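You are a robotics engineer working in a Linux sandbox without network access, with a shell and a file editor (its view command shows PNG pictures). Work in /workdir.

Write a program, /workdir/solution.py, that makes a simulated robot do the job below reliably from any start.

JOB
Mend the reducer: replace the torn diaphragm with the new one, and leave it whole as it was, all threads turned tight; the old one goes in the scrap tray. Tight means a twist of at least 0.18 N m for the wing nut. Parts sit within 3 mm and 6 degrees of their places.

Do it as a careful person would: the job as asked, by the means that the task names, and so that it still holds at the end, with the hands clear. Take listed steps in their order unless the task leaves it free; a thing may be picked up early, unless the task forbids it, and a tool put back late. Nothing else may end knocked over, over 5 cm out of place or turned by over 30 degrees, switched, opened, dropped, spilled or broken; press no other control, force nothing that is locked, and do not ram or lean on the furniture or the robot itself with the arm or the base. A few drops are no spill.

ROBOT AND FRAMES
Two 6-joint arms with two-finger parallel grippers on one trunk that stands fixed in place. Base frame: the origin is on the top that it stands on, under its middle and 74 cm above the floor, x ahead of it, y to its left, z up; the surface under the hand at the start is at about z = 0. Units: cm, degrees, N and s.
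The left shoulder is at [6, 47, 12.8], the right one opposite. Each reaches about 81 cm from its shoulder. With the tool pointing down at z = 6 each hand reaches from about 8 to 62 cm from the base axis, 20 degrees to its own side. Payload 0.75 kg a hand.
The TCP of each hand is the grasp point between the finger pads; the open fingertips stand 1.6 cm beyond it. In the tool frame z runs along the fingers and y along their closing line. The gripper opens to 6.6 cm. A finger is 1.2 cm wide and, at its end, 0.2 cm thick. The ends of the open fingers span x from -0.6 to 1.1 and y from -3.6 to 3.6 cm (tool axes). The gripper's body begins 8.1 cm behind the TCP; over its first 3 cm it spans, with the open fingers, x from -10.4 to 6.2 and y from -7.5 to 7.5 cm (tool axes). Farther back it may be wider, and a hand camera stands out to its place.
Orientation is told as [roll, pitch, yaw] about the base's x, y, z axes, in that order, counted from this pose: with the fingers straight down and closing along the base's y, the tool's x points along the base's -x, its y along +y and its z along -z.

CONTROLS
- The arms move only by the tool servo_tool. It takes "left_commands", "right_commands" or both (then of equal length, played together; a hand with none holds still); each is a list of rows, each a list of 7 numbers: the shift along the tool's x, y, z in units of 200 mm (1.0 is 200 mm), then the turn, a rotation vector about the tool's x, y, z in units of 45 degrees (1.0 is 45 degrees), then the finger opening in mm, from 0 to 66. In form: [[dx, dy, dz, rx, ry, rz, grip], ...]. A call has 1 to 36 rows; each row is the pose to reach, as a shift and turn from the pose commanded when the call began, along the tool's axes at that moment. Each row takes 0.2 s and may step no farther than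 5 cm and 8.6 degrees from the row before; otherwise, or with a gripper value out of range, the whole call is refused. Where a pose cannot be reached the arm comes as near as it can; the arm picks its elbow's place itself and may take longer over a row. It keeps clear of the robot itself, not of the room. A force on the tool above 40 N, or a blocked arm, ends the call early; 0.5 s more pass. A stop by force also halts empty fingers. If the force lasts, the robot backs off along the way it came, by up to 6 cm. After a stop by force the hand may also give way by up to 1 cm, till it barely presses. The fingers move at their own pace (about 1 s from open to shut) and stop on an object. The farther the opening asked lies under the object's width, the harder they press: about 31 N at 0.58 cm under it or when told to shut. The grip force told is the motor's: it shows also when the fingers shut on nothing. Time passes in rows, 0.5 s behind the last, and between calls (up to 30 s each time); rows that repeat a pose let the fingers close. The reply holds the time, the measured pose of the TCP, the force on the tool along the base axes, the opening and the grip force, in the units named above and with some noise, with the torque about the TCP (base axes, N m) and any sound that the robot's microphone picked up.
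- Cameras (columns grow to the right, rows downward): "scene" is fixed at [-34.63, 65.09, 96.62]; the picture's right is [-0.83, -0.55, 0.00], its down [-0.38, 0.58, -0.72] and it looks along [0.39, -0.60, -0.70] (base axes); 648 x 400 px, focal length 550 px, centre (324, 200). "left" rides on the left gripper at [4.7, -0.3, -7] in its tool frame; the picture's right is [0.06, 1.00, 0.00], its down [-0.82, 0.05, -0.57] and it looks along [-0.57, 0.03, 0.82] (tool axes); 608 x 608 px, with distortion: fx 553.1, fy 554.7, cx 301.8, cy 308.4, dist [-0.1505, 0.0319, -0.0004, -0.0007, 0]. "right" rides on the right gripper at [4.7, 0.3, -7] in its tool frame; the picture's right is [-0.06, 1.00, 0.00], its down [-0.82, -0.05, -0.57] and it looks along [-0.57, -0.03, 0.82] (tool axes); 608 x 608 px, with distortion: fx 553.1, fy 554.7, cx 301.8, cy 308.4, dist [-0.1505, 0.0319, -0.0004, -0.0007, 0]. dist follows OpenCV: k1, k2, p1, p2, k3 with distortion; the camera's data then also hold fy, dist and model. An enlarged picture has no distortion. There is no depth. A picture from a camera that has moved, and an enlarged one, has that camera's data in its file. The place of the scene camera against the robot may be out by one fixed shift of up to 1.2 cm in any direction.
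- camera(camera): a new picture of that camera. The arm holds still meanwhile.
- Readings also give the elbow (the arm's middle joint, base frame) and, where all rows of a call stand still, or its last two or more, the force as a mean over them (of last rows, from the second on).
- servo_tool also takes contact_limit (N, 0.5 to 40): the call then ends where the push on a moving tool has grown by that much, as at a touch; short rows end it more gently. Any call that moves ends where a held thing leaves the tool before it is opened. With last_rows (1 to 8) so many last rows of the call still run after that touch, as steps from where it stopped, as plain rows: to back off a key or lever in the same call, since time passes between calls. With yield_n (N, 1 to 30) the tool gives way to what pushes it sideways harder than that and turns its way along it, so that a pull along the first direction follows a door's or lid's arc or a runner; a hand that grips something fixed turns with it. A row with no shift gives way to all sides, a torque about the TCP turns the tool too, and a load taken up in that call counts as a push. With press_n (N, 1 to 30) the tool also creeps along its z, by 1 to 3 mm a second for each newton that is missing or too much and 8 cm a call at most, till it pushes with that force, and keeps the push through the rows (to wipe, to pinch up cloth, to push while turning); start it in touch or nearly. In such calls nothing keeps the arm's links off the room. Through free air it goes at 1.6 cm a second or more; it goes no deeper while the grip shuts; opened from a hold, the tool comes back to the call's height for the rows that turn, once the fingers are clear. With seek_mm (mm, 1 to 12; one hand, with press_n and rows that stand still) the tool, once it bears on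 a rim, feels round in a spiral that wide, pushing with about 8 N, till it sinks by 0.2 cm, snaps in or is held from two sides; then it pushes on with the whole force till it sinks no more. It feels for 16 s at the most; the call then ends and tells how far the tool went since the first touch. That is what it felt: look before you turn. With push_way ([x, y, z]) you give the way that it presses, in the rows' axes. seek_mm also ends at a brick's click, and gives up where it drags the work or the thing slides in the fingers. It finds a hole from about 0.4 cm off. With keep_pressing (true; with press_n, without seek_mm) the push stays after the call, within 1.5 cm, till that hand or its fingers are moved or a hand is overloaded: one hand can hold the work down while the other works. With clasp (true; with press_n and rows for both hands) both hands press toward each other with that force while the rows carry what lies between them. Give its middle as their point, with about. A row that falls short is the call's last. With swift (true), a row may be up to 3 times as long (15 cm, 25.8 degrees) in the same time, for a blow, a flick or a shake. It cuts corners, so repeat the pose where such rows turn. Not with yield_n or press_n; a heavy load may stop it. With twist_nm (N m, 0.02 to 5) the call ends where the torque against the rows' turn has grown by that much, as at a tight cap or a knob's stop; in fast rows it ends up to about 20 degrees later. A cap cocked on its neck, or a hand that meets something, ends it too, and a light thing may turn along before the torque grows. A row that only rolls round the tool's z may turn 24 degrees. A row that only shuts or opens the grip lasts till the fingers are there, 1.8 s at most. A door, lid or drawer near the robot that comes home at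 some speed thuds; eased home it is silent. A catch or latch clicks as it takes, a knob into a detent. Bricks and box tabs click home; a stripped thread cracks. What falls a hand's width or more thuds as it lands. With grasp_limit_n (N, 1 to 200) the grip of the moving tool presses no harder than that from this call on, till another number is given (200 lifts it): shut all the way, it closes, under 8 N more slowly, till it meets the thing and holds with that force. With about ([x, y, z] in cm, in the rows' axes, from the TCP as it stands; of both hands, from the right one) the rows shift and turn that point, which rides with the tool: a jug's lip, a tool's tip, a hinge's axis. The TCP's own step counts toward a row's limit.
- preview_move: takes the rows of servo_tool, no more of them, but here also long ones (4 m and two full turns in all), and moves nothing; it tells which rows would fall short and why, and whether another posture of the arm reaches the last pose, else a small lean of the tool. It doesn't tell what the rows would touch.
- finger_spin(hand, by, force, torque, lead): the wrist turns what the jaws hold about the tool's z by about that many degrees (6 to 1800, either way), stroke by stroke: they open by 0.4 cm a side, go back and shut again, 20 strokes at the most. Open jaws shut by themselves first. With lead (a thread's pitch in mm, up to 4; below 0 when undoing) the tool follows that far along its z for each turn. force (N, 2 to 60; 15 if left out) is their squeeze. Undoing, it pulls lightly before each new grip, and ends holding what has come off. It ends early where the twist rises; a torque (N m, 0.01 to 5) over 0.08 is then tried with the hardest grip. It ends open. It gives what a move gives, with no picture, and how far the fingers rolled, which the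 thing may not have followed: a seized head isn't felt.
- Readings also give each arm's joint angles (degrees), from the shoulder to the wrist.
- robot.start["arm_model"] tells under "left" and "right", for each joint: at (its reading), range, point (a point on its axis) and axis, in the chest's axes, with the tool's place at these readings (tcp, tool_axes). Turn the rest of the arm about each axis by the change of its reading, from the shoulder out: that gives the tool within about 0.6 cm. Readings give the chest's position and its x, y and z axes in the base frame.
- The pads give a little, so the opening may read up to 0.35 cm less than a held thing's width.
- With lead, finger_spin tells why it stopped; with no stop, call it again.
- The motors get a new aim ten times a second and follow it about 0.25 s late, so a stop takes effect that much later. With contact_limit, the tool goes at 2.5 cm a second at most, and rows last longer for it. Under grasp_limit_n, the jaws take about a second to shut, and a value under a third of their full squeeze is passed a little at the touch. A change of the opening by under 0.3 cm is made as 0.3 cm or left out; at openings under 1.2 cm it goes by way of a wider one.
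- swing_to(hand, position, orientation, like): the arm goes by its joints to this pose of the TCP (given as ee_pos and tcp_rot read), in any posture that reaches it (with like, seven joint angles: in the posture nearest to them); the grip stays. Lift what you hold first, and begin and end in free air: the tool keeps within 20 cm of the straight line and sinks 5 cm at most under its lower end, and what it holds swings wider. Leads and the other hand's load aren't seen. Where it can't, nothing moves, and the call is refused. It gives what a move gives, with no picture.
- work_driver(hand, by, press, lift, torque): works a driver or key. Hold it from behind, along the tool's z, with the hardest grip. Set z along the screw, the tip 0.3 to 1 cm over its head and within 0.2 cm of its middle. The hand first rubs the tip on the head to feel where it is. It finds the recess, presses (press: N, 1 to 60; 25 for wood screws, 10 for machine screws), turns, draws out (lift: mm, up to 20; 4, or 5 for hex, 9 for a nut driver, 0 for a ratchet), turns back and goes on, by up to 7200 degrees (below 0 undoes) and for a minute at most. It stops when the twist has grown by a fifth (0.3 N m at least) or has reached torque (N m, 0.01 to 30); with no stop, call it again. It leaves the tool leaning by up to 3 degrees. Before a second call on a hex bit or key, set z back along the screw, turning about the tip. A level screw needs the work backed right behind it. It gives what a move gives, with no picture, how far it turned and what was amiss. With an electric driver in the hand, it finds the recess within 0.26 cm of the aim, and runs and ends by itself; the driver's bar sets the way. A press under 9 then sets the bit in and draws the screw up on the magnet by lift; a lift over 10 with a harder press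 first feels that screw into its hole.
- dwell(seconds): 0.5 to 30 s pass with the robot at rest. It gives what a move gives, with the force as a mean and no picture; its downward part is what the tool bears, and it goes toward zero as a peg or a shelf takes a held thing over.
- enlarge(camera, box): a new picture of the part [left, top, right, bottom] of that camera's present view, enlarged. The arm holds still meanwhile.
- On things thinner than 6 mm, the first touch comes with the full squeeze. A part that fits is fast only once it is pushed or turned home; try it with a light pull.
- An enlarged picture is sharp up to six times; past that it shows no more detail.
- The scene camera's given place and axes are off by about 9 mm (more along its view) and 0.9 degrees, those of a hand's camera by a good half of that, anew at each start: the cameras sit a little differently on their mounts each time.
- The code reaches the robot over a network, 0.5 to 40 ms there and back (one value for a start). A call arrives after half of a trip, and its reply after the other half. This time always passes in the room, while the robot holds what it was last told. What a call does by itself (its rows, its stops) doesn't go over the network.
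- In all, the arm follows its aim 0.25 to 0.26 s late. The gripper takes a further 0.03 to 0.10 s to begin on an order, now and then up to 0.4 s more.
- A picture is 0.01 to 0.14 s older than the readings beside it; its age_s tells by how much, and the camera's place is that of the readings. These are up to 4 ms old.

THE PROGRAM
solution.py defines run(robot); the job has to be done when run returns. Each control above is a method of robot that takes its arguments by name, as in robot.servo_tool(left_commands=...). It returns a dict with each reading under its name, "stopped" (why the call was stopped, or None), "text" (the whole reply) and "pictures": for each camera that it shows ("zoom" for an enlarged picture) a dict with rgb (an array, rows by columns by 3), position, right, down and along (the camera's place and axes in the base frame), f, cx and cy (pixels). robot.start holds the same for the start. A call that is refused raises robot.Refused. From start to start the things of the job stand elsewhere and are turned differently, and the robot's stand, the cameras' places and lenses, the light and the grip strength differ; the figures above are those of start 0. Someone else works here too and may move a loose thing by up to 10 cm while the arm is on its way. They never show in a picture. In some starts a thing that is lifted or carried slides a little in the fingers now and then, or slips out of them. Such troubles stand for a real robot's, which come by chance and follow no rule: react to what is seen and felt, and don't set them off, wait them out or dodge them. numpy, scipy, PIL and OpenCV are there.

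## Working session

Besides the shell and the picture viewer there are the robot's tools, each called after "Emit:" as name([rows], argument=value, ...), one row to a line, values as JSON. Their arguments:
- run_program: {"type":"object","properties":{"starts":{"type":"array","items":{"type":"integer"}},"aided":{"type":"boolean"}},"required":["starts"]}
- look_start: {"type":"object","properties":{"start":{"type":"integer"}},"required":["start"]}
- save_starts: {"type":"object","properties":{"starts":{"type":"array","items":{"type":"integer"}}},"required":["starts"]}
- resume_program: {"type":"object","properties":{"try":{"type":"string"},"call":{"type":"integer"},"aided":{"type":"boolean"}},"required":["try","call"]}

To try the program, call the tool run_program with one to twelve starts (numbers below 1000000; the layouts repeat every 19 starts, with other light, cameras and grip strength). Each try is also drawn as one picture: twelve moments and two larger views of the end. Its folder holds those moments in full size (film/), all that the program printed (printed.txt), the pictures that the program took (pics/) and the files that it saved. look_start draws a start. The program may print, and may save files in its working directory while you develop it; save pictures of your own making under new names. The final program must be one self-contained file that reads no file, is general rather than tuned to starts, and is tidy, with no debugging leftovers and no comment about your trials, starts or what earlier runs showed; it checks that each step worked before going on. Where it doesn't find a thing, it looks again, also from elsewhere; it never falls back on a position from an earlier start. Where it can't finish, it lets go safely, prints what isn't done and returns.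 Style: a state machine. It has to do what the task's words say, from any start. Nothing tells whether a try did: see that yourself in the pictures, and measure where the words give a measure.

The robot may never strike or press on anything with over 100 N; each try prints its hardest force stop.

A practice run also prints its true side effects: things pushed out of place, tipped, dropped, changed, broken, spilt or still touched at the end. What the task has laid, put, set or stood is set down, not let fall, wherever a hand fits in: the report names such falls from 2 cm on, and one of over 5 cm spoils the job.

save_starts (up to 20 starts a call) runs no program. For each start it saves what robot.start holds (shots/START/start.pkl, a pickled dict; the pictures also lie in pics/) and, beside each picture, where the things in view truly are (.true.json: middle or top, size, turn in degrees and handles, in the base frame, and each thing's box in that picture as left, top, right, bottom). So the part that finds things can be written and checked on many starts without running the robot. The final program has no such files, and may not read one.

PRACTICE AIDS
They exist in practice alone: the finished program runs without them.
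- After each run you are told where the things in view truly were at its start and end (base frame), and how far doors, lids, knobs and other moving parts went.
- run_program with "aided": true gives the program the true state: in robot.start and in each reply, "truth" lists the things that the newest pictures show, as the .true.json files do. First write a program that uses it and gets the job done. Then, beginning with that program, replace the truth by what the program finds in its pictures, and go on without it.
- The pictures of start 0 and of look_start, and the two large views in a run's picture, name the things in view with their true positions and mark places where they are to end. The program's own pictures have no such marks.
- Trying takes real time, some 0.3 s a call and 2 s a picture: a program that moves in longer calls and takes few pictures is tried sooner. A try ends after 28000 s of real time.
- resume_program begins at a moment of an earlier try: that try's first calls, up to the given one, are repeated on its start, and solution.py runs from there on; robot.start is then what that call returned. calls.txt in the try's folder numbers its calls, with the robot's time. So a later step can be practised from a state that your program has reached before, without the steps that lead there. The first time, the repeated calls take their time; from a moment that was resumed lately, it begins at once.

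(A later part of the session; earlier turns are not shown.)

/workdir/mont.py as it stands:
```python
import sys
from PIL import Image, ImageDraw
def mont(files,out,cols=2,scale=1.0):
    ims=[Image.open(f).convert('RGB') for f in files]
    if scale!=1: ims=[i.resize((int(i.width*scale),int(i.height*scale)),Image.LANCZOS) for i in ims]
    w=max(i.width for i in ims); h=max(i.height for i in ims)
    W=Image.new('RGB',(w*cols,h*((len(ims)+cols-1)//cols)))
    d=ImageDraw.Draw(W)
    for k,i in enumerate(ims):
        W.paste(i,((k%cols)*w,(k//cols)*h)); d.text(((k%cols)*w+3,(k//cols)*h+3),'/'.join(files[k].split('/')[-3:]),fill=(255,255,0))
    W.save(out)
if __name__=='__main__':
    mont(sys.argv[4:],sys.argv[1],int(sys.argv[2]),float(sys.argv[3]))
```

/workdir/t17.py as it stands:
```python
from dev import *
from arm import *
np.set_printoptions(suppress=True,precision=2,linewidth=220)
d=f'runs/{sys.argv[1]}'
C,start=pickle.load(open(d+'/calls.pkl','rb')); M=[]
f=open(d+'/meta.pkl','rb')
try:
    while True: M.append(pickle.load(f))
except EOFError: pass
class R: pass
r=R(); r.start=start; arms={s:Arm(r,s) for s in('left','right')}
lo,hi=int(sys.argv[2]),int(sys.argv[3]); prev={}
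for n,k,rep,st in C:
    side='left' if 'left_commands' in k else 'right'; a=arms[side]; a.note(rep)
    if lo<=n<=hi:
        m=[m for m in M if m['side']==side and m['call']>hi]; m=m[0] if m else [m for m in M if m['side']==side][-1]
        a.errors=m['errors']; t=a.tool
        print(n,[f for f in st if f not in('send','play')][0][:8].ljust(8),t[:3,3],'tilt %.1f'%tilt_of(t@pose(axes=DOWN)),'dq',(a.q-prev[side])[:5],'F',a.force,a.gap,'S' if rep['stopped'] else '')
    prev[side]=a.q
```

Emit:
run_program(starts=[220,221,222,223,224,225,226,227,228,229,230,231])

```text
start 220: the program ran to its end; ended at 1186 s after 658 calls; force stops 0; side effects: none; picture: runs/039_start220/film.png
truly, at the start (base frame, cm): new diaphragm middle [24.8, 20.5, 1.1], turned 86.0 degrees; reducer cover middle [14.5, 4.0, 7.1], turned -90.0 degrees; wing nut middle [14.5, 10.6, 6.5], turned -90.0 degrees; wing nut middle [14.5, -2.6, 6.5], turned -90.0 degrees; scrap top [14.5, -27.0, 0.4], turned -90.0 degrees; leaflet middle [46.7, 5.8, 13.3], turned -84.0 degrees; scrap tray middle [14.5, -27.0, 1.4], turned -90.0 degrees
truly, at the end (base frame, cm): reducer cover middle [14.4, 4.1, 7.1], turned -90.0 degrees; wing nut middle [14.5, 10.6, 6.5], turned 6.0 degrees; wing nut middle [14.5, -2.6, 6.5], turned -83.0 degrees; torn diaphragm middle [14.5, -26.9, 1.5], turned -136.0 degrees; scrap top [14.5, -27.0, 0.4], turned -90.0 degrees; white spirit bottle middle [52.0, 63.0, 12.2], turned -100.0 degrees; scrap tray middle [14.5, -27.0, 1.4], turned -90.0 degrees
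The reducer is mended.

start 221: the program ran to its end; ended at 1155 s after 650 calls; force stops 0; side effects: none; picture: runs/039_start221/film.png
truly, at the start (base frame, cm): new diaphragm middle [13.7, 29.5, 1.1], turned 57.0 degrees; reducer cover middle [14.5, 14.0, 7.1], turned -90.0 degrees; wing nut middle [14.5, 20.6, 6.5], turned -90.0 degrees; wing nut middle [14.5, 7.4, 6.5], turned -90.0 degrees; scrap top [14.5, -17.0, 0.4], turned -90.0 degrees; leaflet middle [40.1, 3.9, 13.3], turned -79.0 degrees; scrap tray middle [14.5, -17.0, 1.4], turned -90.0 degrees
truly, at the end (base frame, cm): reducer cover middle [14.5, 14.1, 7.1], turned -89.0 degrees; wing nut middle [14.5, 20.6, 6.5], turned -34.0 degrees; wing nut middle [14.5, 7.4, 6.5], turned -69.0 degrees; torn diaphragm middle [14.5, -17.0, 1.5], turned -97.0 degrees; scrap top [14.5, -16.9, 0.4], turned -90.0 degrees; lid middle [52.0, 73.0, 23.6], turned -100.0 degrees; white spirit bottle middle [52.0, 73.0, 12.2], turned -100.0 degrees; scrap tray middle [14.5, -16.9, 1.4], turned -90.0 degrees
The reducer is mended.

start 222: the program ran to its end; ended at 1149 s after 651 calls; force stops 0; side effects: none; picture: runs/039_start222/film.png
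truly, at the start (base frame, cm): new diaphragm middle [27.4, 20.2, 1.1], turned -111.0 degrees; reducer cover middle [14.5, 14.0, 7.1], turned -90.0 degrees; wing nut middle [14.5, 20.6, 6.5], turned -90.0 degrees; wing nut middle [14.5, 7.4, 6.5], turned -90.0 degrees; scrap top [14.5, -17.0, 0.4], turned -90.0 degrees; leaflet middle [46.0, 5.6, 13.3], turned -94.0 degrees; scrap tray middle [14.5, -17.0, 1.4], turned -90.0 degrees
truly, at the end (base frame, cm): reducer cover middle [14.4, 14.1, 7.1], turned -90.0 degrees; wing nut middle [14.5, 20.6, 6.5], turned -66.0 degrees; wing nut middle [14.5, 7.4, 6.5], turned -41.0 degrees; torn diaphragm middle [14.4, -17.6, 1.5], turned -111.0 degrees; scrap top [14.5, -17.0, 0.4], turned -90.0 degrees; scrap tray middle [14.5, -17.0, 1.4], turned -90.0 degrees
Trouble in the step 'put the cover back': the cover is no longer where it was
The reducer is mended.

start 223: the program ran to its end; ended at 1338 s after 694 calls; force stops 0; side effects: none; picture: runs/039_start223/film.png
truly, at the start (base frame, cm): new diaphragm middle [16.0, 19.6, 1.1], turned -42.0 degrees; reducer cover middle [14.5, 4.0, 7.1], turned -90.0 degrees; wing nut middle [14.5, 10.6, 6.5], turned -90.0 degrees; wing nut middle [14.5, -2.6, 6.5], turned -90.0 degrees; scrap top [14.5, -27.0, 0.4], turned -90.0 degrees; leaflet middle [36.6, 13.5, 13.3], turned -87.0 degrees; scrap tray middle [14.5, -27.0, 1.4], turned -90.0 degrees
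truly, at the end (base frame, cm): reducer cover middle [14.5, 4.0, 7.1], turned -90.0 degrees; wing nut middle [14.5, 10.6, 6.5], turned -48.0 degrees; wing nut middle [11.0, -9.4, 0.6], turned -39.0 degrees; torn diaphragm middle [14.7, -27.0, 1.5], turned -59.0 degrees; scrap top [14.5, -26.9, 0.4], turned -90.0 degrees; scrap tray middle [14.5, -26.9, 1.4], turned -90.0 degrees; leaflet middle [36.6, 13.5, 13.3], turned -87.0 degrees
Trouble in the step 'lift off the cover': the cover slipped out of the fingers
Trouble in the step 'put the wing nuts on their studs': the wing nut isn't found
Trouble in the step 'find the loose things': the wing nut isn't found anywhere
Trouble in the step 'find the loose things': the wing nut isn't found anywhere
Trouble in the step 'find the loose things': the wing nut isn't found anywhere
Trouble in the step 'find the loose things': the wing nut isn't found anywhere
Trouble in the step 'find the loose things': the wing nut isn't found anywhere
Trouble in the step 'find the loose things': the wing nut isn't found anywhere
Not done: put the wing nuts on their studs; run the wing nuts down; turn the wing nuts tight

start 224: the program ran to its end; ended at 1168 s after 673 calls; force stops 0; side effects: none; picture: runs/039_start224/film.png
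truly, at the start (base frame, cm): new diaphragm middle [13.1, 19.7, 1.1], turned -45.0 degrees; reducer cover middle [29.5, 9.0, 7.1], turned -90.0 degrees; wing nut middle [29.5, 15.6, 6.5], turned -90.0 degrees; wing nut middle [29.5, 2.4, 6.5], turned -90.0 degrees; scrap top [29.5, -22.0, 0.4], turned -90.0 degrees; scrap tray middle [29.5, -22.0, 1.4], turned -90.0 degrees; leaflet middle [54.6, 16.1, 13.3], turned -88.0 degrees
truly, at the end (base frame, cm): reducer cover middle [29.6, 8.9, 7.1], turned -90.0 degrees; wing nut middle [29.5, 15.6, 6.5], turned 137.0 degrees; wing nut middle [29.5, 2.4, 6.5], turned -36.0 degrees; torn diaphragm middle [29.6, -21.9, 1.5], turned -111.0 degrees; scrap top [29.6, -21.9, 0.4], turned -90.0 degrees; scrap tray middle [29.6, -21.9, 1.4], turned -90.0 degrees
The reducer is mended.

start 225: the program ran to its end; ended at 1223 s after 677 calls; force stops 0; side effects: none; picture: runs/039_start225/film.png
truly, at the start (base frame, cm): new diaphragm middle [10.1, 29.4, 1.1], turned -5.0 degrees; reducer cover middle [14.5, 4.0, 7.1], turned -90.0 degrees; wing nut middle [14.5, 10.6, 6.5], turned -90.0 degrees; wing nut middle [14.5, -2.6, 6.5], turned -90.0 degrees; scrap top [14.5, -27.0, 0.4], turned -90.0 degrees; leaflet middle [37.9, 0.6, 13.3], turned -95.0 degrees; scrap tray middle [14.5, -27.0, 1.4], turned -90.0 degrees
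truly, at the end (base frame, cm): reducer cover middle [14.4, 3.9, 7.1], turned -90.0 degrees; wing nut middle [14.5, 10.6, 6.5], turned -5.0 degrees; wing nut middle [14.5, -2.6, 6.5], turned -77.0 degrees; torn diaphragm middle [14.5, -27.0, 1.5], turned -133.0 degrees; scrap top [14.5, -27.0, 0.4], turned -90.0 degrees; white spirit bottle middle [52.0, 63.0, 12.2], turned -100.0 degrees; scrap tray middle [14.5, -27.0, 1.4], turned -90.0 degrees
The reducer is mended.

start 226: the program ran to its end; ended at 1226 s after 686 calls; force stops 0; side effects: none; picture: runs/039_start226/film.png
truly, at the start (base frame, cm): new diaphragm middle [7.3, 24.4, 1.1], turned -42.0 degrees; reducer cover middle [14.5, 4.0, 7.1], turned -90.0 degrees; wing nut middle [14.5, 10.6, 6.5], turned -90.0 degrees; wing nut middle [14.5, -2.6, 6.5], turned -90.0 degrees; scrap top [14.5, -27.0, 0.4], turned -90.0 degrees; leaflet middle [38.1, 14.8, 13.3], turned -80.0 degrees; scrap tray middle [14.5, -27.0, 1.4], turned -90.0 degrees
truly, at the end (base frame, cm): reducer cover middle [14.5, 3.9, 7.1], turned -90.0 degrees; wing nut middle [14.5, 10.6, 6.5], turned -11.0 degrees; wing nut middle [14.5, -2.6, 6.5], turned -115.0 degrees; torn diaphragm middle [14.5, -27.0, 1.5], turned -57.0 degrees; scrap top [14.5, -27.0, 0.4], turned -90.0 degrees; scrap tray middle [14.5, -27.0, 1.4], turned -90.0 degrees; leaflet middle [38.1, 14.8, 13.3], turned -80.0 degrees
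Trouble in the step 'seat the new diaphragm': the new diaphragm is no longer where it was
The reducer is mended.

start 227: the program ran to its end; ended at 1164 s after 643 calls; force stops 0; side effects: none; picture: runs/039_start227/film.png
truly, at the start (base frame, cm): new diaphragm middle [15.0, 24.3, 1.1], turned 11.0 degrees; reducer cover middle [19.5, 9.0, 7.1], turned -90.0 degrees; wing nut middle [19.5, 15.6, 6.5], turned -90.0 degrees; wing nut middle [19.5, 2.4, 6.5], turned -90.0 degrees; scrap top [19.5, -22.0, 0.4], turned -90.0 degrees; leaflet middle [44.5, 7.0, 13.3], turned -87.0 degrees; scrap tray middle [19.5, -22.0, 1.4], turned -90.0 degrees
truly, at the end (base frame, cm): reducer cover middle [19.6, 8.9, 7.1], turned -90.0 degrees; wing nut middle [19.5, 15.6, 6.5], turned -61.0 degrees; wing nut middle [19.5, 2.4, 6.5], turned -69.0 degrees; torn diaphragm middle [19.6, -21.7, 1.5], turned -120.0 degrees; scrap top [19.5, -22.0, 0.4], turned -90.0 degrees; scrap tray middle [19.5, -22.0, 1.4], turned -90.0 degrees
The reducer is mended.

start 228: the program ran to its end; ended at 1198 s after 656 calls; force stops 0; side effects: none; picture: runs/039_start228/film.png
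truly, at the start (base frame, cm): new diaphragm middle [22.4, 20.3, 1.1], turned 78.0 degrees; reducer cover middle [14.5, 4.0, 7.1], turned -90.0 degrees; wing nut middle [14.5, 10.6, 6.5], turned -90.0 degrees; wing nut middle [14.5, -2.6, 6.5], turned -90.0 degrees; scrap top [14.5, -27.0, 0.4], turned -90.0 degrees; leaflet middle [43.0, -0.9, 13.3], turned -89.0 degrees; scrap tray middle [14.5, -27.0, 1.4], turned -90.0 degrees
truly, at the end (base frame, cm): reducer cover middle [14.6, 4.0, 7.1], turned -90.0 degrees; wing nut middle [14.5, 10.6, 6.5], turned -13.0 degrees; wing nut middle [14.5, -2.6, 6.5], turned -114.0 degrees; torn diaphragm middle [14.5, -26.8, 1.5], turned -133.0 degrees; scrap top [14.5, -27.0, 0.4], turned -90.0 degrees; scrap tray middle [14.5, -27.0, 1.4], turned -90.0 degrees
The reducer is mended.

start 229: the program ran to its end; ended at 1211 s after 667 calls; force stops 0; side effects: none; picture: runs/039_start229/film.png
truly, at the start (base frame, cm): new diaphragm middle [17.6, 33.5, 1.1], turned 1.0 degrees; reducer cover middle [14.5, 4.0, 7.1], turned -90.0 degrees; wing nut middle [14.5, 10.6, 6.5], turned -90.0 degrees; wing nut middle [14.5, -2.6, 6.5], turned -90.0 degrees; scrap top [14.5, -27.0, 0.4], turned -90.0 degrees; leaflet middle [41.0, 5.3, 13.3], turned -71.0 degrees; scrap tray middle [14.5, -27.0, 1.4], turned -90.0 degrees; white spirit bottle middle [52.0, 63.0, 12.2], turned -100.0 degrees
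truly, at the end (base frame, cm): reducer cover middle [14.5, 3.9, 7.1], turned -89.0 degrees; wing nut middle [14.5, 10.6, 6.5], turned -6.0 degrees; wing nut middle [14.5, -2.6, 6.5], turned -137.0 degrees; torn diaphragm middle [14.5, -26.9, 1.5], turned -139.0 degrees; scrap top [14.5, -27.0, 0.4], turned -90.0 degrees; white spirit bottle middle [52.0, 63.0, 12.2], turned -100.0 degrees; scrap tray middle [14.5, -27.0, 1.4], turned -90.0 degrees
Trouble in the step 'put the wing nuts on their studs': the wing nut is no longer where it was
The reducer is mended.

start 230: the program ran to its end; ended at 1205 s after 685 calls; force stops 0; side effects: none; picture: runs/039_start230/film.png
truly, at the start (base frame, cm): new diaphragm middle [11.2, 28.2, 1.1], turned -34.0 degrees; reducer cover middle [19.5, 9.0, 7.1], turned -90.0 degrees; wing nut middle [19.5, 15.6, 6.5], turned -90.0 degrees; wing nut middle [19.5, 2.4, 6.5], turned -90.0 degrees; scrap top [19.5, -22.0, 0.4], turned -90.0 degrees; scrap tray middle [19.5, -22.0, 1.4], turned -90.0 degrees; leaflet middle [51.9, 8.1, 13.3], turned -95.0 degrees
truly, at the end (base frame, cm): reducer cover middle [19.4, 9.0, 7.1], turned -90.0 degrees; wing nut middle [19.5, 15.6, 6.5], turned 165.0 degrees; wing nut middle [19.5, 2.4, 6.5], turned -24.0 degrees; torn diaphragm middle [19.5, -22.0, 1.5], turned -120.0 degrees; scrap top [19.6, -21.9, 0.4], turned -90.0 degrees; scrap tray middle [19.6, -21.9, 1.4], turned -90.0 degrees; white spirit bottle middle [57.0, 68.0, 12.2], turned -100.0 degrees
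Trouble in the step 'put the cover back': the cover is no longer where it was
The reducer is mended.

start 231: the program ran to its end; ended at 1179 s after 650 calls; force stops 0; side effects: none; picture: runs/039_start231/film.png
truly, at the start (base frame, cm): new diaphragm middle [14.4, 30.1, 1.1], turned -72.0 degrees; reducer cover middle [19.5, 4.0, 7.1], turned -90.0 degrees; wing nut middle [19.5, 10.6, 6.5], turned -90.0 degrees; wing nut middle [19.5, -2.6, 6.5], turned -90.0 degrees; scrap top [19.5, -27.0, 0.4], turned -90.0 degrees; leaflet middle [46.3, -5.3, 13.3], turned -110.0 degrees; scrap tray middle [19.5, -27.0, 1.4], turned -90.0 degrees
truly, at the end (base frame, cm): reducer cover middle [19.5, 4.1, 7.1], turned -90.0 degrees; wing nut middle [19.5, 10.6, 6.5], turned 120.0 degrees; wing nut middle [19.5, -2.6, 6.5], turned -40.0 degrees; torn diaphragm middle [19.5, -27.0, 1.5], turned -139.0 degrees; scrap top [19.5, -27.0, 0.4], turned -90.0 degrees; lid middle [57.0, 63.0, 23.6], turned -100.0 degrees; scrap tray middle [19.5, -27.0, 1.4], turned -90.0 degrees; white spirit bottle middle [57.0, 63.0, 12.2], turned -100.0 degrees
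The reducer is mended.
```

```bash
cd /workdir; grep -vE "stroke|tighten| sight " runs/039_start223/log.txt | cut -c1-150 | sed -n '8,48p'; echo ...; grep -vE "stroke|tighten| sight " runs/039_start223/log.txt | cut -c1-150 | grep -A16 "turns"
```

```text
[16 c47] scan 0.89/95/c1.0 0.77 [16.7  20.46  0.   -0.   -0.01  0.28]
[17 c49] spot new diaphragm 0.80/406/c1.0 [16.13 20.55 -0.04  0.06 -0.06  2.07]
[18 c51] scan 0.70/88/c1.0 0.60 [ 15.68 -26.7   -0.     0.01   0.    -0.23]
[19 c53] spot scrap tray 0.63/614/c1.0 [ 14.83 -26.52  -0.08   0.28  -0.25   0.36]
[20 c53] ===== UNDO_NUTS
[21 c57] nut 0.77/152/c0.8 [ 0.01  0.04  5.74 -0.02 -0.06  0.1 ]
[22 c138] pull 0.52 [ 0.08 -0.18 -4.7 ] 1.28
[22 c140] hold wing nut 0.71/188/c0.8 [  0.05   0.04  -1.94   0.1   -0.65 -89.44] 1.28
[23 c144] hold wing nut 0.73/188/c0.8 [  0.06   0.04  -1.94   0.54  -1.08 -89.49] 1.28
[24 c148] set down wing nut 0.25 [-1.1 -0.5 13.1]
[25 c155] nut 0.77/143/c0.7 [ 0.    0.03  5.58  0.1  -0.01 -0.  ]
[26 c246] pull 1.26 [-0.67 -0.61 -3.26] 1.26
[26 c248] hold wing nut 0.66/202/c0.8 [  0.04  -0.03  -2.13  -0.1    0.14 -84.26] 1.26
[27 c252] hold wing nut 0.68/201/c0.7 [  0.05  -0.03  -2.13   0.33  -0.24 -84.09] 1.26
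[28 c257] set down wing nut 0.02 [-0.6 -0.9 13.6]
[28 c260] ===== LIFT_COVER
[28 c263] spot cover 0.70/425/c0.8 [15.23  4.81  5.    0.06 -0.03  0.44]
[29 c265] spot cover 0.59/514/c0.5 [15.2   4.81  4.99 -0.04  0.06  0.36]
[30 c275] hold cover 0.68/518/c0.8 [ 0.09 -0.03 -4.43 -0.21 -0.4  -0.21] 3.16
[31 c277] STOPPED stopped in row 8 (right hand): the held thing left the tool; the commanded pose is now the measured one
[31 c277] TROUBLE the cover slipped out of the fingers
[31 c277] ===== RECOVER
[31 c277] ===== SEARCH
[31 c279] spot cover 0.21/187/c0.4 [ 15.56  -0.62   0.    -0.01  -0.   157.24]
[32 c281] spot cover 0.56/20/c1.0 [33.19  4.44  0.   -0.    0.   10.66]
[33 c284] spot cover 0.37/148/c0.8 [14.22 -0.2  -0.    0.01  0.01  7.18]
[34 c286] spot cover 0.10/20/c0.5 [ 13.54   5.19   0.    -0.    -0.   118.14]
[35 c289] askew cover 0.80/270/c0.6 [14.8  -1.09  3.92 31.65 -2.19  3.19] 31.72
[36 c291] spot cover 0.82/363/c0.6 [14.87 -0.99  3.99 31.77 -2.32  3.29]
[37 c291] ===== RIGHT_FALLEN
[37 c294] spot cover 0.65/437/c0.7 [14.81 -0.97  3.95 31.74 -2.65  3.25]
[38 c305] hold cover 0.67/472/c0.5 [ -0.18  -0.    -4.43  -2.67   3.56 -84.77] 3.12
[39 c310] hold cover 0.69/477/c0.7 [ -0.18  -0.01  -4.43  -2.67   3.52 -84.8 ] 3.12
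[40 c318] set down cover -0.26 [-3.8 -2.5  8.1]
[40 c321] ===== SEARCH
[40 c321] ===== LIFT_COVER
[40 c321] ===== SCRAP_TORN
[40 c323] spot scrap tray 0.66/566/c1.0 [ 15.05 -26.16  -0.06   0.11   0.25   0.45]
[41 c325] spot torn diaphragm 0.60/432/c1.0 [15.25  4.86  4.59 -0.01 -0.07 -1.04]
[42 c327] spot torn diaphragm 0.63/432/c0.9 [15.24  4.83  4.58 -0.02  0.08 -1.05]
[43 c337] hold torn diaphragm 0.68/467/c0.9 [  0.07  -0.03  -2.69  -0.23  -0.43 -34.82] 1.16
...
[75 c537] turns 0.09 5.71
[75 c537] ===== START_NUTS
[75 c543] spot wing nut 0.27/111/c0.7 [10.94 -8.4  -0.   -0.    0.01 68.67]
[76 c545] spot wing nut 0.33/57/c0.8 [11.83 -8.53 -0.   -0.   -0.   48.03]
[77 c547] spot wing nut 0.41/59/c0.9 [11.88 -8.65  0.    0.    0.   51.61]
[78 c550] spot wing nut 0.32/65/c0.9 [12.04 -8.42 -0.   -0.   -0.   58.24]
[79 c550] TROUBLE the wing nut isn't found
[79 c550] ===== RECOVER
[79 c550] ===== SEARCH
[79 c553] spot wing nut 0.29/136/c1.0 [11.75 -8.49  0.   -0.    0.02 50.67]
[80 c556] spot wing nut 0.33/66/c0.9 [12.04 -8.39  0.    0.   -0.   48.04]
[81 c558] spot wing nut 0.40/56/c0.8 [11.86 -8.49  0.    0.    0.    2.48]
[82 c560] spot wing nut 0.35/61/c0.7 [12.14 -8.35 -0.   -0.   -0.   37.57]
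[83 c562] scan 0.56/18/c0.7 0.30119273 [11.88 -8.31 -0.   -0.    0.   14.73]
[84 c563] scan 0.00/0/c0.5 0.0 [13.14  5.47 -0.   -0.   -0.   45.  ]
[85 c564] scan 0.57/16/c0.7 0.28878498 [  7.32   7.67  -0.     0.    -0.   165.59]
[86 c566] scan 0.00/0/c0.5 0.0 [43.87 15.05 -0.   -0.   -0.   30.  ]
```

```bash
cd /workdir && python3 mont.py tmp/m.png 3 0.85 runs/039_start223/d0{28,31,35,37,75,79}_*.jpg; python3 t17.py 039_start223 255 260;
```

```text
255 trim     [16.18 -9.94  2.6 ] tilt 0.2 dq [-0.    0.26  0.28 -0.12 -0.74] F [0.6 1.5 2.3] 1.26 
256 trim     [ 16.15 -10.     2.21] tilt 0.4 dq [ 0.01  0.5   0.16  0.01 -0.36] F [-0.3  1.9  3.8] 1.26 
257 trim     [ 16.17 -10.     2.14] tilt 0.4 dq [ 0.02  0.11 -0.01 -0.11 -0.05] F [-0.6 -0.9 13.6] 1.26 
258 relax    [16.17 -9.89  2.15] tilt 0.4 dq [ 0.14 -0.04  0.05 -0.2  -0.37] F [-0.32 -2.88  0.5 ] 1.26 
259 set_grip [16.15 -9.88  2.15] tilt 0.4 dq [ 0.04  0.   -0.01 -0.02 -0.  ] F [ 0.31 -1.03  0.62] 2.86 
260 move     [16.27 -9.96  5.71] tilt 0.4 dq [-0.25 -4.   -2.19  0.15  5.96] F [-1.6  0.1 -5.8] 2.86 
```

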